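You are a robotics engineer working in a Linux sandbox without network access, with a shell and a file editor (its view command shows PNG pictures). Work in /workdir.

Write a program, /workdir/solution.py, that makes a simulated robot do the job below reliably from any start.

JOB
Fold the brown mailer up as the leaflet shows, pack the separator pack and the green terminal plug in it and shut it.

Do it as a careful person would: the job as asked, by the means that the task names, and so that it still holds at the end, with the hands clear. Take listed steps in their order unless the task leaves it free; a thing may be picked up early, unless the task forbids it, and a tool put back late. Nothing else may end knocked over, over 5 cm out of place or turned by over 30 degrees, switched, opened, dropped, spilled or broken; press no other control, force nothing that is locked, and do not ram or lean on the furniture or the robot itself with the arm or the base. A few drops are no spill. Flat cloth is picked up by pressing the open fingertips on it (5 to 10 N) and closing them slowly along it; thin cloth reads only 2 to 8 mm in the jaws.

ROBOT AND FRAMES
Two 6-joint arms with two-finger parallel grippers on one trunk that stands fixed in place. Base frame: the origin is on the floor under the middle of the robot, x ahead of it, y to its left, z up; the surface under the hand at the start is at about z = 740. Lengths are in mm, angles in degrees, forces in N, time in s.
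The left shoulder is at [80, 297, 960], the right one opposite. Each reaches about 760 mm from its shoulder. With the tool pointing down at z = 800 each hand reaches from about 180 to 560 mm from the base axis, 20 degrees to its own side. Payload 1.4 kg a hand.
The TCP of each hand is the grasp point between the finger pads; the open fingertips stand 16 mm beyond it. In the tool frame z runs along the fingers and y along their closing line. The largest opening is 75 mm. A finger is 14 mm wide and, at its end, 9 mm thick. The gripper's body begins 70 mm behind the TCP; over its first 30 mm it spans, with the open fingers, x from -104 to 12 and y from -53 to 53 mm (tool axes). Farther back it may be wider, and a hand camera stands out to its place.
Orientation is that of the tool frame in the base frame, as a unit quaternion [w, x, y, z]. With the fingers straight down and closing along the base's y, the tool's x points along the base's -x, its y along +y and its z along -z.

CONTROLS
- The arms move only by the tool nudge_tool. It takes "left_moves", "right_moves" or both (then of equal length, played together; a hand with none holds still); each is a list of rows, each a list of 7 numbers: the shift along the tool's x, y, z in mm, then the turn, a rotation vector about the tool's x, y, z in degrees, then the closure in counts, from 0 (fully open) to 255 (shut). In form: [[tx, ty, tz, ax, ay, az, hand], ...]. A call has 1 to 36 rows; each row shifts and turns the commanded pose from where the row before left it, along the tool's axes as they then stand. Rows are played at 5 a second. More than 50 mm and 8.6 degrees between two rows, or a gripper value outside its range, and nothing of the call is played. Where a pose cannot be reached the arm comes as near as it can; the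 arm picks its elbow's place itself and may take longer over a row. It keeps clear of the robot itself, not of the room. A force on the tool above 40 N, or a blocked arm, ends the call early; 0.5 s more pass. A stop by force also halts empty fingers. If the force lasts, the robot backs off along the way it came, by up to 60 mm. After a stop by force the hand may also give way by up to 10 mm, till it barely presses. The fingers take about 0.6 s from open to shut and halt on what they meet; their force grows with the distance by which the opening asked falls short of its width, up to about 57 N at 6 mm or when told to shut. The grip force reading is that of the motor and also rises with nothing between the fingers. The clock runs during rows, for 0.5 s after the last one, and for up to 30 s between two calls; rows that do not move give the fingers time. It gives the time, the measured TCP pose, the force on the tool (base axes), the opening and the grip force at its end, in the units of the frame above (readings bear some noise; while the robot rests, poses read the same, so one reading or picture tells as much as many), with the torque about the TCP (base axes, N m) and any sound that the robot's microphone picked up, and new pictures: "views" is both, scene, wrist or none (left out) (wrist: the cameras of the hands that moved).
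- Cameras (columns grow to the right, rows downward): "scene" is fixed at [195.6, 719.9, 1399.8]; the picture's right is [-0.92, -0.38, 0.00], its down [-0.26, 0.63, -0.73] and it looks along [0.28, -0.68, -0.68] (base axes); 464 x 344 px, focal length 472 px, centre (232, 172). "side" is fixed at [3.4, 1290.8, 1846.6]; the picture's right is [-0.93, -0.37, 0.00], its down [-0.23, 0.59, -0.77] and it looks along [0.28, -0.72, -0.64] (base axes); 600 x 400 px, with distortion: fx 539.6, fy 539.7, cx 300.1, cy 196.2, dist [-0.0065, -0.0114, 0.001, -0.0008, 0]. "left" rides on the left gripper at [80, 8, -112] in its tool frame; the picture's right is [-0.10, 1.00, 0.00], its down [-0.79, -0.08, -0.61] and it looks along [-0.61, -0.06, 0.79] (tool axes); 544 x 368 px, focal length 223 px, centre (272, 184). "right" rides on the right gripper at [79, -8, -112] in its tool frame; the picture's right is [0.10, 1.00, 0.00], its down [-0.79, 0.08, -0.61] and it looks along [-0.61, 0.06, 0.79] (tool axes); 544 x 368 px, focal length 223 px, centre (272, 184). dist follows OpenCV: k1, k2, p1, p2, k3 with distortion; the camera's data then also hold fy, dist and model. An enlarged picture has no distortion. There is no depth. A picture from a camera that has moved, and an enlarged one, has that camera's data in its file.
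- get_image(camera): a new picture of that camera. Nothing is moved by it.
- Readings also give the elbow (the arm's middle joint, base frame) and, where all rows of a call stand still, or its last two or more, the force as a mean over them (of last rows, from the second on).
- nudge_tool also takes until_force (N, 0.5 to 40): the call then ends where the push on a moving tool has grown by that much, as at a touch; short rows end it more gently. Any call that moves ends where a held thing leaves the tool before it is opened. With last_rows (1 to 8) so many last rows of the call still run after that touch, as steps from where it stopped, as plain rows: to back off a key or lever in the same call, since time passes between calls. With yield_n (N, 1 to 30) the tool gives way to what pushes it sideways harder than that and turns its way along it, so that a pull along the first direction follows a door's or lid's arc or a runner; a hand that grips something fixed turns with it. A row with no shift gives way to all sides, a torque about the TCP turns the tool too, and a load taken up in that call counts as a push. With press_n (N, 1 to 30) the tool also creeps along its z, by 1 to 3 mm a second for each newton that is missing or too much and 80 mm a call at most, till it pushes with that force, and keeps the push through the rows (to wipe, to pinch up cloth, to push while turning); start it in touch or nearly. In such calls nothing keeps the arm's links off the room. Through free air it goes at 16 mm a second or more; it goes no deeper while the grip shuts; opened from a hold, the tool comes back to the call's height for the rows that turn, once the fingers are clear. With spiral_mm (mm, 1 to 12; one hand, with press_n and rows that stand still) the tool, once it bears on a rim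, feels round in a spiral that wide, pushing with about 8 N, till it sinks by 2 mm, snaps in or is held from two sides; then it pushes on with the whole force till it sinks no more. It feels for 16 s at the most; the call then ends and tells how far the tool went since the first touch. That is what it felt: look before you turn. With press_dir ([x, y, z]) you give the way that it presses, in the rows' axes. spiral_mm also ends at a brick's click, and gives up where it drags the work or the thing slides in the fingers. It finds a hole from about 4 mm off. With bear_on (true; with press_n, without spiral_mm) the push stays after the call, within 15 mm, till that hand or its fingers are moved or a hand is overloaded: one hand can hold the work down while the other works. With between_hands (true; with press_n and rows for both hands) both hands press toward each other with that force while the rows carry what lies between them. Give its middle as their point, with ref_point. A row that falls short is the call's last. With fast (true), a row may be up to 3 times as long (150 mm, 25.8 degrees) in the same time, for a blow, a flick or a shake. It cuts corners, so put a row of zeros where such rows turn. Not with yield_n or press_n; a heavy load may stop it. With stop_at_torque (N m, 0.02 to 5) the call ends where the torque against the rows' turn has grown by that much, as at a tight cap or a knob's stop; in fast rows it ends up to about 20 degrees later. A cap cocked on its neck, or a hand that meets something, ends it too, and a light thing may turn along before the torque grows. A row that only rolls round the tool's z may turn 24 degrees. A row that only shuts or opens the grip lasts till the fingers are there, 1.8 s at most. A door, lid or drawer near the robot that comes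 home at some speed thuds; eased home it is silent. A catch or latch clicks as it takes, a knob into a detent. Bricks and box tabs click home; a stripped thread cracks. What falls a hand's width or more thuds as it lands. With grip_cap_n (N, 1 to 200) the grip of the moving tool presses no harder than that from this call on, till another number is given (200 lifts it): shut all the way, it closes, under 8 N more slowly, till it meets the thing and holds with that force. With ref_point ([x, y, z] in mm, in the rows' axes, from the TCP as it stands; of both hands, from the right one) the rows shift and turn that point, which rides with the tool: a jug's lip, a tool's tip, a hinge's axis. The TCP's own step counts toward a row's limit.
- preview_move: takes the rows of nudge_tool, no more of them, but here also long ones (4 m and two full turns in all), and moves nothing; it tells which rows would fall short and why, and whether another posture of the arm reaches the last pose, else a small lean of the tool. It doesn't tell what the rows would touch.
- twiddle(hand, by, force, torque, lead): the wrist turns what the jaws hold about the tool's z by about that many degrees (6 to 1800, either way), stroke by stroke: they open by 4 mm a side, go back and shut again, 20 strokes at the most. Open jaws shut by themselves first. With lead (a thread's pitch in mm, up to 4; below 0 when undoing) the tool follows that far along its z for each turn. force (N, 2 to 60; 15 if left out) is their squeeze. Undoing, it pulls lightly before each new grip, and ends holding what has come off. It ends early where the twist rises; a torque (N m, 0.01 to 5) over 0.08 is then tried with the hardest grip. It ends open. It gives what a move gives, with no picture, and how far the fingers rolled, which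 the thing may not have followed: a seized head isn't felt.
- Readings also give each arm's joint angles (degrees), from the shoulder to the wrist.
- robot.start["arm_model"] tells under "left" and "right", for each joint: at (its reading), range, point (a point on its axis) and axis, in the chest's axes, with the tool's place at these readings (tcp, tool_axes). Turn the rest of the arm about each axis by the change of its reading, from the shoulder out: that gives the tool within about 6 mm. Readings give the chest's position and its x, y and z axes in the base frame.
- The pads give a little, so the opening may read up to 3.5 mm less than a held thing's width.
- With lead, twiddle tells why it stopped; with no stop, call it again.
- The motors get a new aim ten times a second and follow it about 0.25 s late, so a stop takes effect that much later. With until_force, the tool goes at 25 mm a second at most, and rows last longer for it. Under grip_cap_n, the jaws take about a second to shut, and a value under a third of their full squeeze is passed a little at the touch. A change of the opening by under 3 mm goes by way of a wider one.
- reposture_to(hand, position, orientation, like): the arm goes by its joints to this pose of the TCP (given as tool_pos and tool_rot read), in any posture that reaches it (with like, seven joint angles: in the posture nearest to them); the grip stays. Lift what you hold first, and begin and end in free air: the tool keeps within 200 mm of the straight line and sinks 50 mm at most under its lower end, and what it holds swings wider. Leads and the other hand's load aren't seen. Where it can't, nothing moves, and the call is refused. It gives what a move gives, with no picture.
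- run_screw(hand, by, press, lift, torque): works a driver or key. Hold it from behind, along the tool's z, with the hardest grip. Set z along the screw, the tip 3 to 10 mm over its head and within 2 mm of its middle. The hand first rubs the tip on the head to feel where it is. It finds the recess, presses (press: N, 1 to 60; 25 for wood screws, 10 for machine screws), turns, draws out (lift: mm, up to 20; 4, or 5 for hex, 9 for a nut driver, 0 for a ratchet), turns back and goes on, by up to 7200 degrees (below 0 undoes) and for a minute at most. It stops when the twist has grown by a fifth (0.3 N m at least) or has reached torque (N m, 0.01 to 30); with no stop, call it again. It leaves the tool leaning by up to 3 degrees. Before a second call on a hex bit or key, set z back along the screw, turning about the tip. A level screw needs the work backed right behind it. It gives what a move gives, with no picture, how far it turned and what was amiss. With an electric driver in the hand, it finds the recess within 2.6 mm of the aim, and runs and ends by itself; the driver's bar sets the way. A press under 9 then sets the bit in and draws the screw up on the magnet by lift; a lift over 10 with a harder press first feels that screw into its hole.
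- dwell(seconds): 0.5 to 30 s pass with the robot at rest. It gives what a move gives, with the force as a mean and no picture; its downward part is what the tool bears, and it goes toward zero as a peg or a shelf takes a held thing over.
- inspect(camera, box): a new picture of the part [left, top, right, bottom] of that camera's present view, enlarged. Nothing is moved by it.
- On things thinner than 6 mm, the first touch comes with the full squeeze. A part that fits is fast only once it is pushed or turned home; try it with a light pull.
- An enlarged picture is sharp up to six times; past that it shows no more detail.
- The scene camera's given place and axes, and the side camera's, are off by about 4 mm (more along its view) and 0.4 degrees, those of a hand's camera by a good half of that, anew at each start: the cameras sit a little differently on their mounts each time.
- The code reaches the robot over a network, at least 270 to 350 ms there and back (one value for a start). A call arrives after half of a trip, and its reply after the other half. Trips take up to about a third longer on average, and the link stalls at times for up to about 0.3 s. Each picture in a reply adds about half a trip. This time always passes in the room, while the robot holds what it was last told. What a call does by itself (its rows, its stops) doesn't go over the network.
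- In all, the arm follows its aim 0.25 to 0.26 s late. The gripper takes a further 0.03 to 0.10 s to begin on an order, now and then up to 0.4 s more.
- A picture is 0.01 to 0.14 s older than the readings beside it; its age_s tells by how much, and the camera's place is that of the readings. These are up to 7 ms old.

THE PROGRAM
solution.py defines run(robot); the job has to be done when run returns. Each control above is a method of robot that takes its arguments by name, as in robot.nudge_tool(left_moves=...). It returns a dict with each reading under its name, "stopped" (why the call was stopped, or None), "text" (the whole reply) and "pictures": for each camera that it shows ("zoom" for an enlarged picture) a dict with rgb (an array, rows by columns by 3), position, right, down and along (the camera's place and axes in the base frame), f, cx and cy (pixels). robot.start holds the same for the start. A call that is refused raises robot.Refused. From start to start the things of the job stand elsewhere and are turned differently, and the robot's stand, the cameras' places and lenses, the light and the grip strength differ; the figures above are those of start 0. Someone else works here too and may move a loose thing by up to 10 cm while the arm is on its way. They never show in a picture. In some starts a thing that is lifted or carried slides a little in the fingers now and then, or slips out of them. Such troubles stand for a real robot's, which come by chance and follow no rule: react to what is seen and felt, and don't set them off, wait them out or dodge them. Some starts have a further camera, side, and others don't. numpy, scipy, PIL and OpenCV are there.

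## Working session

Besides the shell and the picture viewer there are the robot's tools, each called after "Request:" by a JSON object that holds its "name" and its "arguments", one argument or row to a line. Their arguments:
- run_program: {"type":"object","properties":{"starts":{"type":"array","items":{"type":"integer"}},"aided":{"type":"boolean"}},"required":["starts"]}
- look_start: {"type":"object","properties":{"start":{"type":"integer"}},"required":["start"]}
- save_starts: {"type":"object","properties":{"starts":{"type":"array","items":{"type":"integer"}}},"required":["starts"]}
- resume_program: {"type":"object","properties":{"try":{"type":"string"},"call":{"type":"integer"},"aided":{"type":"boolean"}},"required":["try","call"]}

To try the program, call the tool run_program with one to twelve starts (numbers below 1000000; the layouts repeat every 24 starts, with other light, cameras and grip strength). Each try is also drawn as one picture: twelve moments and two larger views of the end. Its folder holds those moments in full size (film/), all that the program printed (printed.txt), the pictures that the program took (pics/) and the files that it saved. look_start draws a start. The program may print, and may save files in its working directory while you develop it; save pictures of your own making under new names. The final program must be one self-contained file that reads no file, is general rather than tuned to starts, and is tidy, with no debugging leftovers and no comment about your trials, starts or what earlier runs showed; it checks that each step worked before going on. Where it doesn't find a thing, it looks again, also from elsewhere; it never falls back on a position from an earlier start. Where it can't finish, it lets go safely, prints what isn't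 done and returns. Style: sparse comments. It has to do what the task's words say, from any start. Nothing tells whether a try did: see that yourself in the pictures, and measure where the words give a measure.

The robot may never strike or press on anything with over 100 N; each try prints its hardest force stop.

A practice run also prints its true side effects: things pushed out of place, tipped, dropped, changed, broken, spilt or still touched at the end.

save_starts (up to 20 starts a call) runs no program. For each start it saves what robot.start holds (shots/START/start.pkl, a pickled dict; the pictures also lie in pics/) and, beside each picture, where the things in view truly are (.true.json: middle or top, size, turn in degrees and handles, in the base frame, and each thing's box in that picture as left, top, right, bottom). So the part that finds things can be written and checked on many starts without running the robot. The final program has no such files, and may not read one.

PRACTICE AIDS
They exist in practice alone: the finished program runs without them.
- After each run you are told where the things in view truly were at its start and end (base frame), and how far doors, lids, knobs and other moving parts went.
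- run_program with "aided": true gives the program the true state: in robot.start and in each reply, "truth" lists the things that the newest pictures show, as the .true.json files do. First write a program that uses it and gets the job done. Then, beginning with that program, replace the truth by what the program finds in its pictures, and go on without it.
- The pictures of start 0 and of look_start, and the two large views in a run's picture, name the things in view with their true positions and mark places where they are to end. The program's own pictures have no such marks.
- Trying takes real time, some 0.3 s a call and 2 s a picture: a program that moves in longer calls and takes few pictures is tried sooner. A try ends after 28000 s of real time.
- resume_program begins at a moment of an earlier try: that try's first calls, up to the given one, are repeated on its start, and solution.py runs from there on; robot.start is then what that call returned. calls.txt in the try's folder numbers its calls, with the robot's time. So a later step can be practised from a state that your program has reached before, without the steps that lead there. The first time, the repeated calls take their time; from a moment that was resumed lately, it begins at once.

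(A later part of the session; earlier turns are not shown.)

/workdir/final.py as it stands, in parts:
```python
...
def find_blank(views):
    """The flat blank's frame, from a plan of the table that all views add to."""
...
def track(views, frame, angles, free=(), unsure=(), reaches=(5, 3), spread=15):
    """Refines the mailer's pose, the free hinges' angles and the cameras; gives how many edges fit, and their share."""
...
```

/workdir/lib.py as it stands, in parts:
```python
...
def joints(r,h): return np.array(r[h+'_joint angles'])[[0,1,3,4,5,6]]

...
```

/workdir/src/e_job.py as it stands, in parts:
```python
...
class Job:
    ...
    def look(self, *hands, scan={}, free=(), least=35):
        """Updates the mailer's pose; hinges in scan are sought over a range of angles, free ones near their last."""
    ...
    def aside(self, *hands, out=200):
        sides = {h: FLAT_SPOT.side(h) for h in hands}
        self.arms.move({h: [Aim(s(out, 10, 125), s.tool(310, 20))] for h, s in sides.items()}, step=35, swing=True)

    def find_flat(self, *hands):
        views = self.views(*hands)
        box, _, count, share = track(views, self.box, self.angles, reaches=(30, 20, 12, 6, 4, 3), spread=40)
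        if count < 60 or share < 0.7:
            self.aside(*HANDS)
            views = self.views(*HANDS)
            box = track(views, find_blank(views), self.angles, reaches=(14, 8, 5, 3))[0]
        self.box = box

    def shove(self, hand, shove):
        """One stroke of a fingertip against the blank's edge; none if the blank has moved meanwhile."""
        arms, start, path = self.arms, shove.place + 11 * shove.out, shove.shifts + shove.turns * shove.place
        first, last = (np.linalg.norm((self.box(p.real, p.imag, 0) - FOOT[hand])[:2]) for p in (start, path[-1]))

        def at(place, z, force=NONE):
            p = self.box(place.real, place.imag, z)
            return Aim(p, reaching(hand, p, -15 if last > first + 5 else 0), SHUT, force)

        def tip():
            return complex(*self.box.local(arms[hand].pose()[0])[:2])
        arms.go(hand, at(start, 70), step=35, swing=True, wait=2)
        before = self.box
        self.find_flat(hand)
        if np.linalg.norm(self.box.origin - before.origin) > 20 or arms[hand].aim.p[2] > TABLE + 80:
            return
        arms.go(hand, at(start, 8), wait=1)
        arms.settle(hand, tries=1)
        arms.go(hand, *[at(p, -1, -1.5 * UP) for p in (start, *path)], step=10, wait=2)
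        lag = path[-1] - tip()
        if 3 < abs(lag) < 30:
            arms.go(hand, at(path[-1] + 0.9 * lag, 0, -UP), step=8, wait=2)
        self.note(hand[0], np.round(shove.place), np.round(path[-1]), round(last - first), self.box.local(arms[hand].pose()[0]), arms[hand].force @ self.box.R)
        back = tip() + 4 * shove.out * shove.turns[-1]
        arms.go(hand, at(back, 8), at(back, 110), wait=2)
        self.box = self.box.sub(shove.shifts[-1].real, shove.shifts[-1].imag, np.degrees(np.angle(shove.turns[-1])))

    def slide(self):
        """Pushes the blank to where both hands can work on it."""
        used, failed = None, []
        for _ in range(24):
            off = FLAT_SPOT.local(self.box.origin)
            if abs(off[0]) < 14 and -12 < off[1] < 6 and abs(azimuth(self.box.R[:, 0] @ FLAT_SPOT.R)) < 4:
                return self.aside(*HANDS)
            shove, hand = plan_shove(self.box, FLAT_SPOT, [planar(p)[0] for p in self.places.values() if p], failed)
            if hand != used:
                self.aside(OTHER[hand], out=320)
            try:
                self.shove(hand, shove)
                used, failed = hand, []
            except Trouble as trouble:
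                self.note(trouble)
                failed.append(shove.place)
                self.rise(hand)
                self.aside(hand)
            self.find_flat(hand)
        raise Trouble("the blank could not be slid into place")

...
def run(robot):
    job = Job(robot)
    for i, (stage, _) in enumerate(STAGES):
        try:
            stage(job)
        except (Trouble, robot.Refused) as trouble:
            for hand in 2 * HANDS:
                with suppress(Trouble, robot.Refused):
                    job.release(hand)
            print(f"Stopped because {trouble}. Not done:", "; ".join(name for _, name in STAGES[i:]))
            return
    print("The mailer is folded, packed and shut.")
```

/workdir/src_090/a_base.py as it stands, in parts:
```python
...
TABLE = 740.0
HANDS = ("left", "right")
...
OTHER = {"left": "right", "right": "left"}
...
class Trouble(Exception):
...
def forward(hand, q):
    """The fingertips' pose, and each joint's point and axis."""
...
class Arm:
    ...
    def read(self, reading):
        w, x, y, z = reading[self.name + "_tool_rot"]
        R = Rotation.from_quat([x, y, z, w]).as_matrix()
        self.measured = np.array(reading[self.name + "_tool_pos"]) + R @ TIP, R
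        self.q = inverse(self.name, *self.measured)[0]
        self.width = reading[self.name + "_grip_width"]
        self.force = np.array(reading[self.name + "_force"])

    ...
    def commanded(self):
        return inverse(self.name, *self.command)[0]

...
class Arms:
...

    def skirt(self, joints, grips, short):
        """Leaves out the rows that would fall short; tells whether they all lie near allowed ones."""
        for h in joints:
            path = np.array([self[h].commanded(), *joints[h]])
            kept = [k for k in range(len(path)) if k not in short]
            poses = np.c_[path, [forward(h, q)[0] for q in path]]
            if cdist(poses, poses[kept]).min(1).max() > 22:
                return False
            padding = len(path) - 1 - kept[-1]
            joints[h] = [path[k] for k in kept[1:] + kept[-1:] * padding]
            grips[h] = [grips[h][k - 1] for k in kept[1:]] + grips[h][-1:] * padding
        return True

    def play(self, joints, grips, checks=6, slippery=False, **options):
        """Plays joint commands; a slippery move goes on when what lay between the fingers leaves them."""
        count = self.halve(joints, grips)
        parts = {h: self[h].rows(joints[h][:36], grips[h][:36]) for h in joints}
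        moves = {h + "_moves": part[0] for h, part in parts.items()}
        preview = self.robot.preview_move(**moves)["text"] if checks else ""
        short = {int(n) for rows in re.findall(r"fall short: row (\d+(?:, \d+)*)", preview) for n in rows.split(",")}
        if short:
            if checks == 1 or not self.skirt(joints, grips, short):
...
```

View /workdir/view/a122.png

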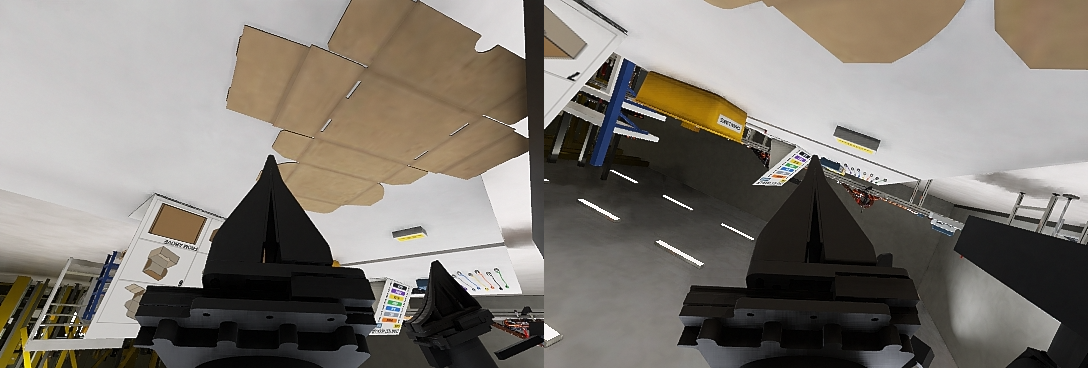

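```bash
cd /workdir && cat -n src/b_box.py src/c_vision.py
```

```text
     1	
     2	# ---------------------------------------------------------------- the mailer
     3	
     4	# In the mailer's frame x runs to its right and y toward the lid.
     5	CARD = 1.5
     6	HALF_WIDTH, HALF_DEPTH = 85.6, 53.4
     7	Panel = namedtuple("Panel", "parent hinge heading outline")
     8	
     9	
    10	def both_halves(half):
    11	    return half + [(-x, y) for x, y in half[::-1]]
    12	
    13	
    14	def make_panels():
    15	    ear = [(83.4, 55.3), (129, 55.3), (132.7, 59), (132.7, 96), (108, 109.7), (83.4, 111.3)]
    16	    tuck = [(73.5, 218), (73.5, 249), (71.5, 258.5), (66.5, 266), (59, 270.5), (51, 272)]
    17	    panels = {
    18	        "base": Panel(None, (0, 0), 0, both_halves([(85.6, -53.4), (85.6, 53.4)])),
    19	        "front wall": Panel("base", (0, -53.4), 270, both_halves([(4, -102.7), (9, -106.7), (11, -113), (83.4, -113), (83.4, -53.4)])),
    20	        "back wall": Panel("base", (0, 53.4), 90, both_halves([(83.4, 53.4), (83.4, 113.5)])),
    21	        "lid": Panel("back wall", (0, 113.5), 90, both_halves([(77.8, 113.5), (77.8, 218)])),
    22	        "tuck flap": Panel("lid", (0, 218), 90, both_halves(tuck)),
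    23	    }
    24	    for hand, s in SIDE.items():
    25	        for name, parent, x, outline in (
    26	                ("front ear", "front wall", 83.4, [(x, -y) for x, y in ear[::-1]]),
    27	                ("back ear", "back wall", 83.4, ear),
    28	                ("outer wall", "base", 85.6, [(85.6, -54), (145.9, -54), (145.9, 54), (85.6, 54)]),
    29	                ("wall top", hand + " outer wall", 145.9, [(145.9, -51.3), (150.6, -51.3), (150.6, 51.3), (145.9, 51.3)]),
    30	                ("inner wall", hand + " wall top", 150.6, [(150.6, -51.3), (208.8, -48.8), (208.8, 48.8), (150.6, 51.3)]),
    31	                ("lid wing", "lid", 77.8, [(77.8, 115), (84, 115), (95, 120), (103, 126), (112, 135), (121, 146), (129.4, 159),
    32	                                           (129.4, 194.5), (77.8, 212.5)])):
    33	            panels[f"{hand} {name}"] = Panel(parent, (s * x, 0), 90 - 90 * s, [(s * x, y) for x, y in outline[::s]])
    34	    return panels
    35	
    36	
    37	PANELS = make_panels()
    38	
    39	
    40	def unfold(frame, angles):
    41	    """For each panel, the frame that takes its flat outline to where it stands."""
    42	    frames = {None: frame.sub(0, 0, z=CARD / 2)}
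    43	    for name, panel in PANELS.items():
    44	        parent, pivot = frames[panel.parent], np.array([*panel.hinge, 0])
    45	        Q = rot(np.array([sin(panel.heading), -cos(panel.heading), 0]) * angles.get(name, 0))
    46	        frames[name] = Frame(parent(*(pivot - Q @ pivot)), parent.R @ Q)
    47	    return frames
    48	
    49	# ---------------------------------------------------------------- seeing
    50	
    51	class View:
    52	    """A picture, the pose of its camera, and its colours measured against the table's."""
    53	
    54	    def __init__(self, picture, arm=None):
    55	        self.f, self.centre = picture["f"], np.array([picture["cx"], picture["cy"]]) - 0.5
    56	        self.camera = Frame(picture["position"], np.array([picture[k] for k in ("right", "down", "along")]).T)
    57	        self.size = np.array(picture["rgb"].shape[1::-1])
    58	        r, g, b = np.log(cv2.GaussianBlur(picture["rgb"].astype(np.float32), (0, 0), 0.7) + 10).transpose(2, 0, 1)
    59	        light, warm, green = (r + g + b) / 3, r - b, g - (r + b) / 2
    60	        bright = light > np.percentile(light, 70)
    61	        table = bright & (warm <= np.percentile(warm[bright], 40))
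    62	        self.light, self.warm, self.green = (c - np.median(c[table]) for c in (light, warm, green))
    63	        self.card = (self.warm > 0.27) & (self.green < 0.12 + 0.15 * self.warm)
    64	        self.bare = (np.abs(self.warm) < 0.2) & (self.light > -0.7)
    65	        if arm:
    66	            p, R = arm.measured
    67	            self.hand, self.q, self.terms = arm.name, arm.q, error_terms(arm.name, arm.q)
    68	            self.mount = Frame((self.camera.origin - p) @ R, R.T @ self.camera.R)
    69	            self.camera = self.placed(arm.errors, arm.camera_error)
    70	        self.nominal = self.camera
    71	
    72	    def placed(self, errors, camera_error):
    73	        p, R = forward(self.hand, self.q + (errors * self.terms).sum(0))[:2]
    74	        return Frame(p + R @ (self.mount.origin + camera_error[:3]), R @ rot(camera_error[3:]) @ self.mount.R)
    75	
    76	    def project(self, points, camera=None):
    77	        d = (camera or self.camera).local(points)
    78	        return d[..., :2] / np.maximum(d[..., 2:], 1) * self.f + self.centre
    79	
    80	    def rays(self, pixels):
    81	        return np.c_[(pixels - self.centre) / self.f, np.ones(len(pixels))] @ self.camera.R.T
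    82	
    83	    def shows(self, pixels):
    84	        return ((pixels >= 2) & (pixels < self.size - 3)).all(-1)
    85	
    86	    def sample(self, image, pixels):
    87	        return map_coordinates(image.astype(np.float32), [pixels[..., 1], pixels[..., 0]], order=1, mode="nearest")
    88	
    89	
    90	def edge_samples():
    91	    """Points along the panels' edges and along the slots and slits: owner, place, tangent, whether in a slit."""
    92	    samples, names = [], list(PANELS)
    93	    for i, panel in enumerate(PANELS.values()):
    94	        corners = np.array([(x, y, 0) for x, y in panel.outline])
    95	        for a, b in zip(corners, np.roll(corners, -1, 0)):
    96	            length = np.linalg.norm(b - a)
    97	            for t in np.linspace(0, 1, int(length / 4) + 2)[1:-1] if length > 7 else ():
    98	                p = a + (b - a) * t
    99	                if abs(p[0]) < 208 or not 15 < abs(p[1]) < 41:
   100	                    samples.append((i, p, (b - a) / length, False))
   101	    for hand, s in SIDE.items():
   102	        for end, k in (("front", -1), ("back", 1)):
   103	            samples += [(0, (s * 81.2, k * y, 0), (0, 1, 0), True) for y in range(21, 37, 3)]
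   104	            samples += [(names.index(f"{hand} {end} ear"), (s * x, k * 54.7, 0), (1, 0, 0), True) for x in range(90, 128, 4)]
   105	    return map(np.array, zip(*samples))
   106	
   107	
   108	def panel_masks():
   109	    masks = np.zeros((len(PANELS), 600, 600), np.uint8)
   110	    for mask, panel in zip(masks, PANELS.values()):
   111	        cv2.fillPoly(mask, [np.round((np.array(panel.outline) + 300) * 16).astype(np.int32)], 1, shift=4)
   112	    return masks.astype(bool)
   113	
   114	
   115	def face_samples():
   116	    owner, y, x = np.nonzero([cv2.erode(mask.astype(np.uint8), np.ones((7, 7)))[5::10, 5::10] for mask in MASKS])
   117	    return owner, np.c_[10 * x - 295, 10 * y - 295, 0 * x]
   118	
   119	
   120	MASKS = panel_masks()
   121	EDGE_OWNER, EDGE_POINTS, EDGE_TANGENTS, EDGE_SLIT = edge_samples()
   122	FACE_OWNER, FACE_POINTS = face_samples()
   123	INNER, OUTLINE, SLIT = range(3)
   124	
   125	
   126	class Shape:
   127	    """The mailer at a pose with its hinges at given angles."""
   128	
   129	    def __init__(self, frame, angles):
   130	        frames = unfold(frame, angles)
   131	        self.origins, self.axes = (np.array([getattr(frames[n], k) for n in PANELS]) for k in ("origin", "R"))
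   132	        self.points = self.origins[EDGE_OWNER] + np.einsum("nij,nj->ni", self.axes[EDGE_OWNER], EDGE_POINTS)
   133	
   134	    def faces(self):
   135	        return self.origins[FACE_OWNER] + np.einsum("nij,nj->ni", self.axes[FACE_OWNER], FACE_POINTS)
   136	
   137	    def hit(self, view, pixels):
   138	        """The nearest panel at each pixel, or -1."""
   139	        start = np.einsum("pi,pij->pj", view.camera.origin - self.origins, self.axes)[:, None]
   140	        way = view.rays(pixels) @ self.axes
   141	        depth = -start[..., 2] / np.where(way[..., 2] == 0, 1e-9, way[..., 2])
   142	        x, y = np.clip(start[..., :2] + way[..., :2] * depth[..., None] + 300.5, 0, 599).astype(int).transpose(2, 0, 1)
   143	        depth = np.where(MASKS[np.arange(len(PANELS))[:, None], y, x] & (depth > 0), depth, np.inf)
   144	        return np.where(np.isfinite(depth.min(0)), depth.argmin(0), -1)
   145	
   146	    def edges(self, view):
   147	        """The edge samples in sight: their numbers, pixels, outward normals and kinds."""
   148	        pixels = view.project(self.points)
   149	        along = view.project(self.points + np.einsum("nij,nj->ni", self.axes[EDGE_OWNER], EDGE_TANGENTS)) - pixels
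   150	        normals = along[:, ::-1] * [1, -1] / (np.linalg.norm(along, axis=1, keepdims=True) + 1e-9)
   151	        ahead, behind = (self.hit(view, pixels + s * normals) for s in (2.5, -2.5))
   152	        normals[ahead == EDGE_OWNER] *= -1
   153	        beyond = np.where(ahead == EDGE_OWNER, behind, ahead)
   154	        far = self.hit(view, pixels + 5 * normals)
   155	        level = np.abs((self.axes[beyond, :, 2] * self.axes[EDGE_OWNER, :, 2]).sum(1))
   156	        outline = (beyond < 0) & (far < 0)
   157	        edge = ((ahead == EDGE_OWNER) != (behind == EDGE_OWNER)) & (outline | (beyond >= 0) & (level < 0.85))
   158	        slit = ((ahead == EDGE_OWNER) | (behind == EDGE_OWNER)) & (beyond >= 0) & (level > 0.998)
   159	        seen = np.where(EDGE_SLIT, slit, edge) & view.shows(pixels)
   160	        return np.flatnonzero(seen), pixels[seen], normals[seen], np.where(EDGE_SLIT, SLIT, outline)[seen]
   161	
   162	
   163	def find_edges(view, pixels, normals, kinds, reach):
   164	    """Looks along each normal for the edge; gives its offset in pixels and its strength, 1 for a plain one."""
   165	    s = np.arange(-reach - 4.5, reach + 4.6, 0.5)
   166	    line = pixels[:, None] + normals[:, None] * s[:, None]
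   167	    light, warm = view.sample(view.light, line), view.sample(view.warm, line)
   168	    inside, outside, tone = np.s_[:, 4:-14], np.s_[:, 14:-4], warm + light / 2
   169	    rise, fade = light[outside] - light[inside], warm[inside] - warm[outside]
   170	    on_table = (light[outside] > -1) & (rise > 0) & (warm[inside] > 0.27) & (warm[outside] < 0.3)
   171	    on_card = np.minimum(warm[inside], warm[outside]) > 0.27
   172	    banks = np.minimum(tone[:, :-18], tone[:, 18:])
   173	    dip = (banks - tone[:, 9:-9]) * (np.minimum(warm[:, :-18], warm[:, 18:]) > 0.27)
   174	    strength = np.choose(kinds[:, None], [np.abs(rise) * on_card / 0.12, np.clip(fade, 0, 0.5) * on_table / 0.2, dip / 0.1])
   175	    rows, best = np.arange(len(pixels)), np.argmax(strength * (1 - 0.3 * np.abs(s[9:-9]) / max(reach, 3)), 1)
   176	    window = rows[:, None], best[:, None] + np.arange(18)
   177	    step = np.diff(light)[window] * np.where(kinds == OUTLINE, 1, np.sign(rise[rows, best]))[:, None] * (np.abs(np.arange(18) - 8.5) < 5)
   178	    hollow = banks[rows, best, None] - (tone[:, 1:] + tone[:, :-1])[window] / 2
   179	    weight = np.maximum(np.where(kinds[:, None] == SLIT, hollow, step), 0) ** 2 + 1e-9
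   180	    return (weight * (s[window[1]] + 0.25)).sum(1) / weight.sum(1), strength[rows, best]
   181	
   182	
   183	def carried_by(hinges):
   184	    """Which edge samples move with any of these hinges."""
   185	    moving = set(hinges)
   186	    for name, panel in PANELS.items():
   187	        if panel.parent in moving:
   188	            moving.add(name)
   189	    return np.array([name in moving for name in PANELS])[EDGE_OWNER]
   190	
   191	
   192	def match(view, shape, reach, unsure=()):
   193	    numbers, pixels, normals, kinds = shape.edges(view)
   194	    offset, strength = find_edges(view, pixels, normals, kinds, reach)
   195	    found = (strength > 1) & ~carried_by(unsure)[numbers] & ((kinds != INNER) | (reach < 6))
   196	    return numbers[found], (pixels + normals * offset[:, None])[found], normals[found]
   197	
   198	
   199	def misfit(view, shape, matched, camera=None):
   200	    numbers, pixels, normals = matched
   201	    return ((view.project(shape.points[numbers], camera) - pixels) * normals).sum(1)
   202	
   203	
   204	def find_blank(views):
   205	    """The flat blank's frame, from a plan of the table that all views add to."""
   206	    cell = 4
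   207	    x, y = np.meshgrid(np.arange(-100, 900, cell), np.arange(-560, 560, cell))
   208	    grid = np.dstack([x, y, np.full(x.shape, TABLE)])
   209	    plan, seen = np.zeros(x.shape, np.float32), np.ones(x.shape, np.float32)
   210	    for view in views:
   211	        pixels = view.project(grid)
   212	        vote = view.sample(view.card.astype(np.float32) - view.bare, pixels) * view.shows(pixels)
   213	        plan, seen = plan + vote, seen + np.abs(vote)
   214	    blank = MASKS.any(0).astype(np.uint8)
   215	    stencil = 2 * blank.astype(np.float32) - cv2.dilate(blank, np.ones((45, 45)))
   216	    stencil = cv2.resize(stencil, None, fx=1 / cell, fy=1 / cell, interpolation=cv2.INTER_AREA)
   217	    middle, best = 300 / cell - 0.5, (-np.inf,)
   218	    for turn in range(-180, 180, 4):
   219	        turned = cv2.warpAffine(stencil, cv2.getRotationMatrix2D((middle, middle), -turn, 1), stencil.shape)
   220	        _, score, _, (i, j) = cv2.minMaxLoc(cv2.matchTemplate(plan / seen, turned, cv2.TM_CCORR))
   221	        best = max(best, (score, x[0, i] + middle * cell, y[j, 0] + middle * cell, turn))
   222	    return WORLD.sub(*best[1:])
   223	
   224	
   225	def cover(views, points):
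   226	    """At how many of these points the pictures show card, and at how many bare table."""
   227	    counts = 0
   228	    for view in views:
   229	        pixels = view.project(points)
   230	        counts += np.array([(view.sample(mask, pixels) * view.shows(pixels)).sum(-1) for mask in (view.card, view.bare)])
   231	    return counts
   232	
   233	
   234	def seek(views, frame, angles):
   235	    """The pose, not far from the last one, at which the part-folded mailer best covers the card in sight."""
   236	    points = frame.local(Shape(frame, angles).faces()[::4])
   237	    for reach in (160, 25):
   238	        shifts = np.linspace(-reach, reach, 17)
   239	        poses = [frame.sub(*pose) for pose in product(shifts, shifts, shifts[::2] / 3)]
   240	        card, bare = cover(views, np.array([pose.origin + points @ pose.R.T for pose in poses]))
   241	        frame = poses[np.argmax(card - bare)]
   242	    return frame
   243	
   244	
   245	def moved(frame, x):
   246	    return Frame(frame.origin + x[:3], rot(x[3:6]) @ frame.R)
   247	
   248	
   249	def refine(residuals, x, scale, rounds=2):
   250	    """Robust least squares from x, with x itself as the residuals of the prior; gives the covariance too."""
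   251	    for _ in range(rounds):
   252	        r = residuals(x)
   253	        J = np.array([residuals(x + d) - r for d in np.eye(len(x)) * 1e-3]).T * 1e3
   254	        step = np.zeros(len(x))
   255	        for _ in range(5):
   256	            weighted = J.T / (1 + ((r + J @ step) / scale) ** 2)
   257	            covariance = np.linalg.inv(weighted @ J + np.eye(len(x)))
   258	            step = -covariance @ (weighted @ r + x)
   259	        x = x + step
   260	    return x, covariance
   261	
   262	
   263	def resect(view, shape):
   264	    """Where the camera must be to see the shape as it does, and how firmly each direction is known."""
   265	    start, x, spread = view.camera, np.zeros(6), 30
   266	    for reach in (30, 20, 12, 6, 4, 3):
   267	        matched = match(view, shape, reach)
   268	        x, covariance = refine(lambda x: misfit(view, shape, matched, moved(start, x * spread)), x, reach / 6)
   269	        view.camera = moved(start, x * spread)
   270	    close = np.abs(misfit(view, shape, matched)) < 1
   271	    found, view.camera = view.camera, start
   272	    return (found, covariance * spread ** 2 * 0.6) if close.sum() > max(45, 0.7 * len(close)) else None
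   273	
   274	
   275	def calibrate(arms, views, blank):
   276	    """Fits the joints' errors, the cameras' mounts and the blank's pose to views of the flat blank."""
   277	    spread = np.r_[[3.0] * 6, [1.0] * 6, [2.0] * 6, [2.0] * 3, [0.25] * 3]
   278	    floor, sights = np.diag([0.7, 0.7, 0.7, 0.2, 0.2, 0.2]) ** 2, []
   279	    for view in views:
   280	        found = resect(view, Shape(blank, {}))
   281	        if found:
   282	            sights.append((view, found[0], np.linalg.cholesky(np.linalg.inv(found[1] + floor)).T))
   283	
   284	    def unpack(x):
   285	        parts = {h: (p[:18].reshape(3, 6), p[18:]) for h, p in zip(HANDS, x[3:].reshape(2, -1) * spread)}
   286	        return blank.sub(*x[:3] * 30), parts
   287	
   288	    def residuals(x):
   289	        frame, parts = unpack(x)
   290	        out = np.zeros((len(sights), 6))
   291	        for row, (view, seen, weight) in zip(out, sights):
   292	            camera = view.placed(*parts[view.hand])
   293	            row[:] = weight @ np.r_[blank(*frame.local(camera.origin)) - seen.origin, unrot(blank.R @ frame.R.T @ camera.R @ seen.R.T)]
   294	        return out.ravel()
   295	
   296	    x = np.zeros(3 + 2 * len(spread))
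   297	    for scale in (50, 10, 4):
   298	        x = refine(residuals, x, scale, 1)[0]
   299	    frame, parts = unpack(x)
   300	    for hand, (errors, camera_error) in parts.items():
   301	        arms[hand].recalibrate(errors, camera_error)
   302	    for view in views:
   303	        view.camera = view.nominal = view.placed(*parts[view.hand])
   304	    good = np.linalg.norm(residuals(x).reshape(-1, 6), axis=1) < 7
   305	    return frame, {h: int(sum(ok and s[0].hand == h for ok, s in zip(good, sights))) for h in HANDS}
   306	
   307	
   308	def track(views, frame, angles, free=(), unsure=(), reaches=(5, 3), spread=15):
   309	    """Refines the mailer's pose, the free hinges' angles and the cameras; gives how many edges fit, and their share."""
   310	    x = np.zeros(3 + len(free) + 6 * len(views))
   311	    starts = [view.nominal for view in views]
   312	
   313	    def state(x):
   314	        turned = {name: angles.get(name, 0) + 10 * a for name, a in zip(free, x[3:])}
   315	        return frame.sub(*x[:3] * [spread, spread, spread / 2]), {**angles, **turned}
   316	
   317	    def cameras(x):
   318	        for start, e in zip(starts, x[3 + len(free):].reshape(-1, 6)):
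   319	            Q, arm = rot(0.4 * e[3:]), 130 * start.R[:, 2]
   320	            yield Frame(start.origin + 1.2 * e[:3] + arm - Q @ arm, Q @ start.R)
   321	
   322	    def residuals(x):
   323	        shape = Shape(*state(x))
   324	        return np.concatenate([misfit(view, shape, m, c) for view, m, c in zip(views, matches, cameras(x))]) / 2
   325	
   326	    for reach in reaches:
   327	        matches = [match(view, Shape(*state(x)), reach, unsure) for view in views]
   328	        x = refine(residuals, x, reach / 8)[0]
   329	        for view, camera in zip(views, cameras(x)):
   330	            view.camera = camera
   331	    close = np.abs(residuals(x)) < 0.7
   332	    return *state(x), int(close.sum()), close.mean() if len(close) else 0
   333	
   334	
   335	def evidence(views, shape, hinge):
   336	    """How well the pictures bear out the edges that move with this hinge."""
   337	    wanted, score = carried_by([hinge]), 0
   338	    for view in views:
   339	        numbers, pixels, normals, kinds = shape.edges(view)
   340	        hand = view.sample(view.warm + view.light, pixels - 3 * normals) < -0.9
   341	        keep = wanted[numbers] & (kinds != SLIT) & ~hand
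   342	        offset, strength = find_edges(view, pixels[keep], normals[keep], kinds[keep], 1.5)
   343	        score += (np.clip(strength / 1.6, 0, 1) * (np.abs(offset) < 2) - 0.4).sum()
   344	    return score
   345	
   346	
   347	Fit = namedtuple("Fit", "count share bare box angles")
   348	
   349	
   350	def fit_mailer(views, box, angles, scan, free):
   351	    """Fits the mailer to the pictures; bare is the share of it in whose place they show the table."""
   352	    box, angles, *_ = track(views, box, angles, unsure=list(scan), reaches=(14, 8, 5))
   353	    for name, (low, high) in scan.items():
   354	        angles[name] = max(between(low, high, 2.5), key=lambda a: evidence(views, Shape(box, {**angles, name: a}), name))
   355	    box, angles, count, share = track(views, box, angles, [*scan, *free])
   356	    card, bare = cover(views, Shape(box, angles).faces())
   357	    return Fit(count, share, (bare + 1) / (card + bare + 1), box, angles)
```

```bash
cd /workdir && cat -n src/c_xitems.py src/d_skills.py; cat tools/build.py
```

```text
     1	
     2	# ---------------------------------------------------------------- the things to pack
     3	
     4	# An item is known by the colour of its mark: the plug's whole body, the pack's label.
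     5	Item = namedtuple("Item", "name length width mark warmth spot")
     6	ITEM_HEIGHT, GRASP_HEIGHT, PACKING_LEAN = 18, 7, 32
     7	ITEMS = (Item("separator pack", 72, 44, (57, 30, 0), (0.8, 9), -21),
     8	         Item("green terminal plug", 61, 24, (61, 24, 18), (-2, 0.25), 29))
     9	ROUND = np.array([(cos(a), sin(a)) for a in range(0, 360, 10)]).T
    10	HAND_CORNERS = np.array([(x, y, -z) for x, w, z in ((90, 15, 140), (95, 15, 120), (12, 53, 86), (-104, 53, 86), (10, 55, 45), (-45, 50, 55))
    11	                         for y in (-w, w)])
    12	
    13	
    14	def corners(length, width, height=0):
    15	    return np.array([(x * length / 2, y * width / 2, ITEM_HEIGHT - z) for x in (-1, 1) for y in (-1, 1) for z in (0, height)])
    16	
    17	
    18	def fit_item(view, pixels, item, floor):
    19	    """The item's frame whose mark best fills the outline of these pixels, and the misfit in mm."""
    20	    ray = view.rays(pixels.mean(0)[None])[0]
    21	    depth = (TABLE + floor + ITEM_HEIGHT - view.camera.origin[2]) / min(ray[2], -1e-3)
    22	    x, y, _ = view.camera.origin + depth * ray
    23	    if not (140 < x < 780 and abs(y) < 620):
    24	        return None, np.inf
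    25	    extent, mark, best = (pixels @ ROUND).max(0), corners(*item.mark), (None, np.inf)
    26	    for turn in (0, 60, 120):
    27	        def place(e):
    28	            return WORLD.sub(x + 40 * e[0], y + 40 * e[1], turn + 60 * e[2], floor)
    29	
    30	        def residuals(e):
    31	            outline = view.project(place(e).origin + mark @ place(e).R.T) @ ROUND
    32	            return (outline.max(0) + e[3] / 5 - extent) * depth / view.f
    33	        e = refine(residuals, np.zeros(4), 5, 5)[0]
    34	        best = min(best, (place(e), residuals(e).std() + abs(e[3]) / 5 * depth / view.f / 2 + depth / 1000), key=lambda fit: fit[1])
    35	    return best
    36	
    37	
    38	def find_item(views, item, floor=0, most=3):
    39	    best = None, most
    40	    for view in views:
    41	        mask = (view.green > 0.3) & (view.warm > item.warmth[0]) & (view.warm < item.warmth[1])
    42	        mask = cv2.morphologyEx(mask.astype(np.uint8), cv2.MORPH_CLOSE, np.ones((3, 3)))
    43	        for contour in cv2.findContours(mask, cv2.RETR_EXTERNAL, cv2.CHAIN_APPROX_NONE)[0]:
    44	            if len(contour) > 16:
    45	                best = min(best, fit_item(view, contour[:, 0].astype(float), item, floor), key=lambda fit: fit[1])
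    46	    return best[0]
    47	
    48	
    49	def plan_grasp(arm, item, place):
    50	    """The hand's axes for an item, and whether they suit packing; far or near items are gripped askew or lengthwise."""
    51	    options = []
    52	    for end, skew, lean in product((0, 180, 90, 270), (0, 10, -10, 20, -20, 30, -30, 37, -37), (PACKING_LEAN, 20, 40, 47, 54, 5, -10)):
    53	        R, lengthwise = place.tool(end + skew, lean), end % 180 > 0
    54	        hand = place(0, 0, GRASP_HEIGHT) + HAND_CORNERS @ R.T
    55	        if lengthwise and (item.length > 65 or abs(skew) > 10) or ((hand[:, 0] < 190) & (hand[:, 2] < 875)).any():
    56	            continue
    57	        margin = min(arm.solve(Aim(place(0, 0, z), R))[2] for z in (GRASP_HEIGHT, 100))
    58	        if margin > 5:
    59	            options.append((2 * abs(skew) + abs(lean - PACKING_LEAN) / 10 + 15 * lengthwise + 0.5 / margin, R))
    60	    if not options:
    61	        raise Trouble(f"the {item.name} is out of reach")
    62	    cost, R = min(options, key=lambda option: option[0])
    63	    return R, cost < 0.2
    64	
    65	# ---------------------------------------------------------------- folding moves
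    66	
    67	def hinge_of(box, hand, name, along=0):
    68	    """A frame on a flat flap's hinge, its x toward the free edge, and the flap's length."""
    69	    panel = PANELS[name]
    70	    x, y = np.abs(panel.hinge[0]), panel.hinge[1]
    71	    frame = box.side(hand).sub(x, along) if x else box.side(hand).sub(along, y, panel.heading)
    72	    return frame, np.abs(np.subtract(panel.outline, panel.hinge) @ [cos(panel.heading), sin(panel.heading)]).max()
    73	
    74	
    75	def astride(hinge, length, camera, lean, width=75, rocked=-1.5, z=1, grip=OPEN, press=0, share=0.1):
    76	    """An open hand over a flat flap: the far finger pins the card behind the hinge, the near one is at the edge."""
    77	    tilt = ry(-rocked)
    78	    p = hinge(length + 2.5 - 75, 0, z) + hinge.R @ tilt @ [width / 2, 0, 5.5 * sin(lean)]
    79	    return Aim(p, hinge.tool(camera, lean, first=tilt), grip, -press * UP, (share - 0.5) * width * hinge.R @ tilt[:, 0])
    80	
    81	
    82	def round_hinge(length, angle, preload=6, depth=12):
    83	    """Where a fingertip pushes a flap to an angle: below its edge at first, then on its outer face."""
    84	    t = np.clip((angle - 80) / 50, 0, 1)
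    85	    edge = np.array([length * cos(angle) - preload, 0, max(length * sin(angle) - depth, 6)])
    86	    face = np.array([(length - depth - 1) * cos(angle) + 4 * sin(angle), 0, (length - depth - 1) * sin(angle) + 4])
    87	    return edge * (1 - t) + face * t
    88	
    89	
    90	def sweep(hinge, length, start, end, preload=6):
    91	    return [Aim(hinge(*round_hinge(length, a, preload))) for a in between(start, end)]
    92	
    93	
    94	def edgewise(flap, x, y, heading, camera, out=0):
    95	    """A hand that pinches a flap, its tips at a point of the flat outline; it comes from a heading, its camera to one side."""
    96	    along, across = (flap.R @ [cos(a), sin(a), 0] for a in (heading, heading + 90 * camera))
    97	    return Aim(flap(x, y, 0) + out * along, np.array([across, np.cross(-along, across), -along]).T)
    98	
    99	
   100	def on_back_ear(box, hand, wall, slant, spot, out=0, ear=90):
   101	    """The tips lie at a spot up the wall and out from it; with no slant the hand stands square to the wall."""
   102	    flap = unfold(box.side(hand), {"back wall": wall, "right back ear": ear})["right back ear"]
   103	    return edgewise(flap, 83.4 + spot[1], HALF_DEPTH + spot[0], slant, -1, out)
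   104	
   105	
   106	def on_front_wall(box, wall, out=0, spot=(-51, 24)):
   107	    return edgewise(unfold(box, {"front wall": wall})["front wall"], spot[0], -HALF_DEPTH - spot[1], 270, -1, out)
   108	
   109	
   110	def on_lid(box, hand, angles, out=0, panel="lid", spot=(40, 203)):
   111	    return edgewise(unfold(box.side(hand), angles)[panel], *spot, 45, -1, out)
   112	
   113	
   114	def posed(angles, lid, tuck=0):
   115	    """The angles with the lid at a tilt from upright, whatever the back wall's."""
   116	    return {**angles, "lid": lid + 90 - angles["back wall"], "tuck flap": tuck}
   117	
   118	
   119	def on_tuck(box, angles, off=0):
   120	    """The shut fingers' tip on the tuck's outer face."""
   121	    flap, lean = unfold(box, angles)["tuck flap"], 42
   122	    slant = angles["back wall"] + angles["lid"] + angles["tuck flap"] - 180 - lean
   123	    return Aim(flap(0, 218 + 33, -off - CARD / 2 - 5.5 * abs(sin(slant))), box.tool(270, lean), SHUT)
   124	
   125	
   126	def tipped(box, angle):
   127	    """The mailer rocked back on its back wall's hinge."""
   128	    pivot, Q = np.array([0, HALF_DEPTH, 0]), rx(-angle)
   129	    return Frame(box(*(pivot - Q @ pivot)), box.R @ Q)
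   130	
   131	
   132	def blend(a, b, t):
   133	    return a.sub(*a.local(b.origin)[:2] * t, azimuth(b.R[:, 0] @ a.R) * t)
import glob,re,ast
s=''.join(open(f).read() for f in sorted(glob.glob('/workdir/src/*.py')))
s=s.replace('''
    def note(self, *a):
        pass
''','')
s=''.join(l for l in s.splitlines(True) if not l.strip().startswith('self.note('))
s=re.sub(r'except (\w+) as (\w+):\n((?:(?!\n\n).)*?\n\n)',lambda m:m[0],s,flags=re.S)
tree=ast.parse(s); lines=s.splitlines(True)
for h in ast.walk(tree):
    if isinstance(h,ast.ExceptHandler) and h.name and not any(isinstance(n,ast.Name) and n.id==h.name for n in ast.walk(h)):
        lines[h.lineno-1]=lines[h.lineno-1].replace(f' as {h.name}:',':')
s=''.join(lines); compile(s,'solution.py','exec'); open('/workdir/final.py','w').write(s); print(len(lines),'lines')
```

```bash
cd /workdir && cp -r src src_092 && python3 - <<'E'
import re
p='src/a_base.py'; s=open(p).read()
old=s[s.index('    def skirt('):s.index('    def play(')]
new='''    def skirt(self, joints, grips, short):
        """Leaves out the rows that would fall short, if they all lie near allowed ones; tells whether they do."""
        paths = {h: np.array([self[h].commanded(), *joints[h]]) for h in joints}
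        count = max(map(len, paths.values()))
        kept = [k for k in range(count) if k not in short]
        for h, path in paths.items():
            poses = np.c_[path, [forward(h, q)[0] for q in path]]
            if cdist(poses, poses[kept]).min(1).max() > 22:
                return False
        padding = count - 1 - kept[-1]
        for h, path in paths.items():
            joints[h] = [path[k] for k in kept[1:] + kept[-1:] * padding]
            grips[h] = [grips[h][k - 1] for k in kept[1:]] + grips[h][-1:] * padding
        return True

'''
s=s.replace(old,new); open(p,'w').write(s)
p='src/e_job.py'; s=open(p).read()
old=s[s.index('    def find_flat('):s.index('    def shove(')]
new='''    def find_flat(self, *hands):
        """Follows the flat blank with these hands' cameras, else with both, else from further back."""
        for cameras in (hands, HANDS):
            box, _, count, share = track(self.views(*cameras), self.box, self.angles, reaches=(30, 20, 12, 6, 4, 3), spread=40)
            if count >= 60 and share >= 0.7:
                self.box = box
                return
        self.aside(*HANDS)
        views = self.views(*HANDS)
        self.box = track(views, find_blank(views), self.angles, reaches=(14, 8, 5, 3))[0]

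'''
s=s.replace(old,new)
old='''        if np.linalg.norm(self.box.origin - before.origin) > 20 or arms[hand].aim.p[2] > TABLE + 80:
            return
'''
new='''        if np.linalg.norm(self.box.origin - before.origin) > 20:
            return
        if arms[hand].aim.p[2] > TABLE + 80:
            raise Trouble("the blank is not seen from where the stroke begins")
'''
assert old in s; s=s.replace(old,new)
s=s.replace("self.aside(OTHER[hand], out=320)","self.aside(OTHER[hand], out=400)")
s=s.replace("""        except (Trouble, robot.Refused) as trouble:
            for hand in 2 * HANDS:""","""        except (Trouble, robot.Refused, ValueError) as trouble:
            for hand in 2 * HANDS:""")
open(p,'w').write(s)
E
python3 tools/build.py && python3 tools/unused.py; awk 'length>140' final.py; python3 tools/quick.py | tail -30
```

```text
1714 lines
unused def run
default never overridden __init__ arm
141 1
        self.look("right", scan={"right inner wall": (10, 75)}, free=["back wall", "lid", "right back ear", "front wall", "right front ear"])
r (138+60j) (64-33j) -35
r (-138-60j) (-131+108j) -58
r (138+60j) (99-103j) -90
l (-136+177j) (-55+202j) 70
r (138-60j) (-22-108j) -150
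r (-136+177j) (-62+219j) 5
l (138-60j) (80-45j) -60
r (215+0j) (200-20j) -15
2 3.945991277694702
l (138-60j) (180+102j) -22
r (-138+60j) (-100-16j) 0
l (-138+60j) (-99-103j) -156
l (80+220j) (-88+217j) -22
l (-215+0j) (-130-0j) 2
7 2.359832763671875
r (138+60j) (99-103j) -171
r (138-60j) (54-67j) 18
r (215+0j) (206-12j) -7
16 1.3133277893066406
ok
```

```bash
cd /workdir && python3 - <<'E'
p='src/e_job.py'; s=open(p).read()
old='''        self.look("right", scan={"right inner wall": (10, 75)}, free=["back wall", "lid", "right back ear", "front wall", "right front ear"])
'''
new='''        self.look("right", scan={"right inner wall": (10, 75)},
                  free=["back wall", "lid", "right back ear", "front wall", "right front ear"])
'''
assert old in s; open(p,'w').write(s.replace(old,new))
E
python3 tools/build.py && cp final.py final_c.py && cp final.py solution.py && awk 'length>140' final.py; grep -n "note" solution.py
```

```text
1715 lines
```

Request:
{"name": "run_program", "arguments": {
  "starts": [95,96,97,98,99,100,101,102,103,104,105,106]
}}

```text
start 95: the program ran to its end; ended at 1339 s after 875 calls; force stops 0; side effects: none; picture: runs/093_start95/film.png
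truly, at the start (base frame, mm): brown mailer middle [370.0, 41.0, 741.0], turned -117.0 degrees; separator pack middle [644.0, 263.0, 749.0], turned 162.0 degrees; brown mailer inside top [374.0, 39.0, 742.0], turned -117.0 degrees; green terminal plug middle [621.0, -227.0, 749.0], turned -92.0 degrees; brown mailer right inner wall middle [288.0, -120.0, 741.0], turned to 0.0 degrees (shut 90.0, open 0.0); brown mailer left inner wall middle [452.0, 201.0, 741.0], turned to 0.0 degrees (shut 90.0, open 0.0); brown mailer left front ear middle [346.0, 173.0, 741.0], turned to -0.0 degrees (shut 90.0, open 0.0); brown mailer right wall top middle [303.0, -91.0, 741.0], turned to 0.0 degrees (shut 90.0, open 0.0); brown mailer left wall top middle [437.0, 173.0, 741.0], turned to 0.0 degrees (shut 90.0, open 0.0); brown mailer right back ear middle [394.0, -92.0, 741.0], turned to 0.0 degrees (shut 90.0, open 0.0); brown mailer right lid wing middle [474.0, -124.0, 741.0], turned to 0.0 degrees (shut 90.0, open 0.0)
truly, at the end (base frame, mm): brown mailer middle [470.0, -89.0, 741.0], turned -34.0 degrees; separator pack middle [447.0, -72.0, 751.0], turned -127.0 degrees; brown mailer inside top [473.0, -86.0, 742.0], turned -34.0 degrees; green terminal plug middle [490.0, -110.0, 751.0], turned 57.0 degrees; brown mailer left wall top middle [401.0, -42.0, 801.0], turned to 85.4 degrees (shut 90.0, open 0.0); brown mailer left lid wing middle [408.0, -46.0, 779.0], turned to 93.5 degrees (shut 90.0, open 0.0); brown mailer left outer wall middle [399.0, -41.0, 771.0], turned to 89.6 degrees (shut 90.0, open 0.0); brown mailer left inner wall middle [404.0, -44.0, 772.0], turned to 93.9 degrees (shut 90.0, open 0.0); brown mailer left back ear middle [418.0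, -17.0, 770.0], turned to 89.5 degrees (shut 90.0, open 0.0); brown mailer left front ear middle [385.0, -67.0, 769.0], turned to 89.5 degrees (shut 90.0, open 0.0); brown mailer lid middle [472.0, -88.0, 801.0], turned to 90.8 degrees (shut 90.0, open 0.0); brown mailer tuck flap middle [442.0, -131.0, 774.0], turned to 88.8 degrees (shut 90.0, open 0.0); brown mailer front wall middle [441.0, -133.0, 771.0], turned to 91.3 degrees (shut 90.0, open 0.0); brown mailer right wall top middle [540.0, -137.0, 801.0], turned to 84.0 degrees (shut 90.0, open 0.0); brown mailer right lid wing middle [533.0, -131.0, 779.0], turned to 97.0 degrees (shut 90.0, open 0.0); brown mailer right inner wall middle [537.0, -135.0, 772.0], turned to 95.3 degrees (shut 90.0, open 0.0)
truly, parts that move: brown mailer right inner wall turns from 90 (shut) to 0 (open) degrees: 0 at the start, 0 to 128.8 on the way, 95.3 at the end; brown mailer left inner wall turns from 90 (shut) to 0 (open) degrees: 0 at the start, -0.3 to 132.2 on the way, 93.9 at the end; brown mailer left front ear turns from 90 (shut) to 0 (open) degrees: -0 at the start, -10.2 to 168.3 on the way, 89.5 at the end; brown mailer right wall top turns from 90 (shut) to 0 (open) degrees: 0 at the start, 0 to 87.6 on the way, 84 at the end; brown mailer left wall top turns from 90 (shut) to 0 (open) degrees: 0 at the start, -1.2 to 88.5 on the way, 85.4 at the end; brown mailer right back ear turns from 90 (shut) to 0 (open) degrees: 0 at the start, 0 to 172 on the way, 89.5 at the end; brown mailer right lid wing turns from 90 (shut) to 0 (open) degrees: 0 at the start, 0 to 166.2 on the way, 97 at the end; brown mailer right outer wall turns from 90 (shut) to 0 (open) degrees: -0 at the start, -0.5 to 90.4 on the way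, 89.6 at the end
The mailer is folded, packed and shut.

start 96: the program ran to its end; ended at 1273 s after 831 calls; force stops 0; side effects: none; picture: runs/093_start96/film.png
truly, at the start (base frame, mm): brown mailer middle [403.0, 155.0, 741.0], turned -104.0 degrees; separator pack middle [547.0, 253.0, 751.0], turned -73.0 degrees; brown mailer inside top [407.0, 154.0, 742.0], turned -104.0 degrees; green terminal plug middle [335.0, -138.0, 749.0], turned 96.0 degrees; brown mailer left front ear middle [350.0, 279.0, 741.0], turned to -0.0 degrees (shut 90.0, open 0.0); brown mailer right front ear middle [298.0, 71.0, 741.0], turned to -0.0 degrees (shut 90.0, open 0.0); brown mailer right inner wall middle [360.0, -19.0, 741.0], turned to 0.0 degrees (shut 90.0, open 0.0); brown mailer front wall middle [323.0, 175.0, 741.0], turned to 0.0 degrees (shut 90.0, open 0.0); brown mailer right wall top middle [367.0, 11.0, 741.0], turned to 0.0 degrees (shut 90.0, open 0.0); brown mailer right outer wall middle [375.0, 43.0, 741.0], turned to -0.0 degrees (shut 90.0, open 0.0); brown mailer left outer wall middle [432.0, 268.0, 741.0], turned to 0.0 degrees (shut 90.0, open 0.0); brown mailer left wall top middle [440.0, 299.0, 741.0], turned to 0.0 degrees (shut 90.0, open 0.0); brown mailer left inner wall middle [447.0, 330.0, 741.0], turned to 0.0 degrees (shut 90.0, open 0.0); brown mailer right back ear middle [457.0, 32.0, 741.0], turned to 0.0 degrees (shut 90.0, open 0.0); brown mailer left back ear middle [509.0, 239.0, 741.0], turned to -0.0 degrees (shut 90.0, open 0.0); brown mailer back wall middle [485.0, 135.0, 741.0], turned to -0.0 degrees (shut 90.0, open 0.0)
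truly, at the end (base frame, mm): brown mailer middle [487.0, -96.0, 741.0], turned -36.0 degrees; separator pack middle [467.0, -83.0, 751.0], turned 53.0 degrees; brown mailer inside top [490.0, -92.0, 742.0], turned -36.0 degrees; green terminal plug middle [507.0, -113.0, 751.0], turned 55.0 degrees; brown mailer left wall top middle [420.0, -46.0, 801.0], turned to 86.2 degrees (shut 90.0, open 0.0); brown mailer left lid wing middle [428.0, -51.0, 778.0], turned to 99.6 degrees (shut 90.0, open 0.0); brown mailer left outer wall middle [418.0, -45.0, 771.0], turned to 89.6 degrees (shut 90.0, open 0.0); brown mailer left inner wall middle [422.0, -48.0, 772.0], turned to 93.1 degrees (shut 90.0, open 0.0); brown mailer left back ear middle [438.0, -22.0, 770.0], turned to 89.5 degrees (shut 90.0, open 0.0); brown mailer left front ear middle [403.0, -70.0, 769.0], turned to 89.5 degrees (shut 90.0, open 0.0); brown mailer front wall middle [456.0, -138.0, 771.0], turned to 91.3 degrees (shut 90.0, open 0.0); brown mailer tuck flap middle [458.0, -137.0, 773.0], turned to 88.0 degrees (shut 90.0, open 0.0); brown mailer right front ear middle [538.0, -168.0, 769.0], turned to 89.5 degrees (shut 90.0, open 0.0); brown mailer lid middle [489.0, -94.0, 800.0], turned to 91.6 degrees (shut 90.0, open 0.0); brown mailer right wall top middle [555.0, -145.0, 801.0], turned to 86.0 degrees (shut 90.0, open 0.0); brown mailer right lid wing middle [549.0, -139.0, 778.0], turned to 97.1 degrees (shut 90.0, open 0.0)
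truly, parts that move: brown mailer left front ear turns from 90 (shut) to 0 (open) degrees: -0 at the start, -10.5 to 168.4 on the way, 89.5 at the end; brown mailer right front ear turns from 90 (shut) to 0 (open) degrees: -0 at the start, -10.5 to 158.7 on the way, 89.5 at the end; brown mailer right inner wall turns from 90 (shut) to 0 (open) degrees: 0 at the start, -0.1 to 128 on the way, 93.3 at the end; brown mailer front wall turns from 90 (shut) to 0 (open) degrees: 0 at the start, 0 to 146.1 on the way, 91.3 at the end; brown mailer right wall top turns from 90 (shut) to 0 (open) degrees: 0 at the start, 0 to 89.7 on the way, 86 at the end; brown mailer right outer wall turns from 90 (shut) to 0 (open) degrees: -0 at the start, -0.2 to 90.4 on the way, 89.6 at the end; brown mailer left outer wall turns from 90 (shut) to 0 (open) degrees: 0 at the start, -0.4 to 90.6 on the way, 89.6 at the end; brown mailer left wall top turns from 90 (shut) to 0 (open) degrees: 0 at the start, 0 to 88.6 on the way, 86.2 at the end
The mailer is folded, packed and shut.

start 97: the program ran to its end; ended at 1213 s after 781 calls; force stops 0; side effects: none; picture: runs/093_start97/film.png
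truly, at the start (base frame, mm): brown mailer middle [434.0, -81.0, 741.0], turned -86.0 degrees; separator pack middle [439.0, 273.0, 749.0], turned 173.0 degrees; brown mailer inside top [438.0, -81.0, 742.0], turned -86.0 degrees; green terminal plug middle [620.0, -382.0, 749.0], turned 138.0 degrees; brown mailer left front ear middle [345.0, 19.0, 741.0], turned to -0.0 degrees (shut 90.0, open 0.0); brown mailer left wall top middle [423.0, 67.0, 741.0], turned to 0.0 degrees (shut 90.0, open 0.0); brown mailer front wall middle [351.0, -87.0, 741.0], turned to 0.0 degrees (shut 90.0, open 0.0); brown mailer left outer wall middle [426.0, 35.0, 741.0], turned to -0.0 degrees (shut 90.0, open 0.0); brown mailer left inner wall middle [421.0, 98.0, 741.0], turned to 0.0 degrees (shut 90.0, open 0.0); brown mailer left back ear middle [508.0, 32.0, 741.0], turned to 0.0 degrees (shut 90.0, open 0.0); brown mailer right front ear middle [361.0, -194.0, 741.0], turned to -0.0 degrees (shut 90.0, open 0.0); brown mailer back wall middle [518.0, -75.0, 741.0], turned to -0.0 degrees (shut 90.0, open 0.0); brown mailer right outer wall middle [443.0, -197.0, 741.0], turned to -0.0 degrees (shut 90.0, open 0.0); brown mailer right inner wall middle [448.0, -261.0, 741.0], turned to 0.0 degrees (shut 90.0, open 0.0); brown mailer left lid wing middle [593.0, 31.0, 741.0], turned to 0.0 degrees (shut 90.0, open 0.0); brown mailer right wall top middle [445.0, -229.0, 741.0], turned to 0.0 degrees (shut 90.0, open 0.0)
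truly, at the end (base frame, mm): brown mailer middle [480.0, -78.0, 741.0], turned -33.0 degrees; separator pack middle [461.0, -65.0, 751.0], turned -124.0 degrees; brown mailer inside top [482.0, -75.0, 742.0], turned -33.0 degrees; green terminal plug middle [502.0, -97.0, 751.0], turned -121.0 degrees; brown mailer left wall top middle [410.0, -33.0, 801.0], turned to 87.2 degrees (shut 90.0, open 0.0); brown mailer left lid wing middle [417.0, -36.0, 778.0], turned to 94.0 degrees (shut 90.0, open 0.0); brown mailer left outer wall middle [408.0, -32.0, 771.0], turned to 89.6 degrees (shut 90.0, open 0.0); brown mailer left inner wall middle [412.0, -35.0, 772.0], turned to 92.1 degrees (shut 90.0, open 0.0); brown mailer tuck flap middle [453.0, -121.0, 773.0], turned to 88.2 degrees (shut 90.0, open 0.0); brown mailer front wall middle [452.0, -123.0, 771.0], turned to 91.3 degrees (shut 90.0, open 0.0); brown mailer left back ear middle [426.0, -8.0, 770.0], turned to 89.5 degrees (shut 90.0, open 0.0); brown mailer left front ear middle [394.0, -58.0, 769.0], turned to 89.5 degrees (shut 90.0, open 0.0); brown mailer right front ear middle [535.0, -148.0, 769.0], turned to 89.5 degrees (shut 90.0, open 0.0); brown mailer lid middle [481.0, -77.0, 801.0], turned to 91.4 degrees (shut 90.0, open 0.0); brown mailer right wall top middle [551.0, -123.0, 801.0], turned to 84.1 degrees (shut 90.0, open 0.0); brown mailer right lid wing middle [545.0, -118.0, 778.0], turned to 94.5 degrees (shut 90.0, open 0.0)
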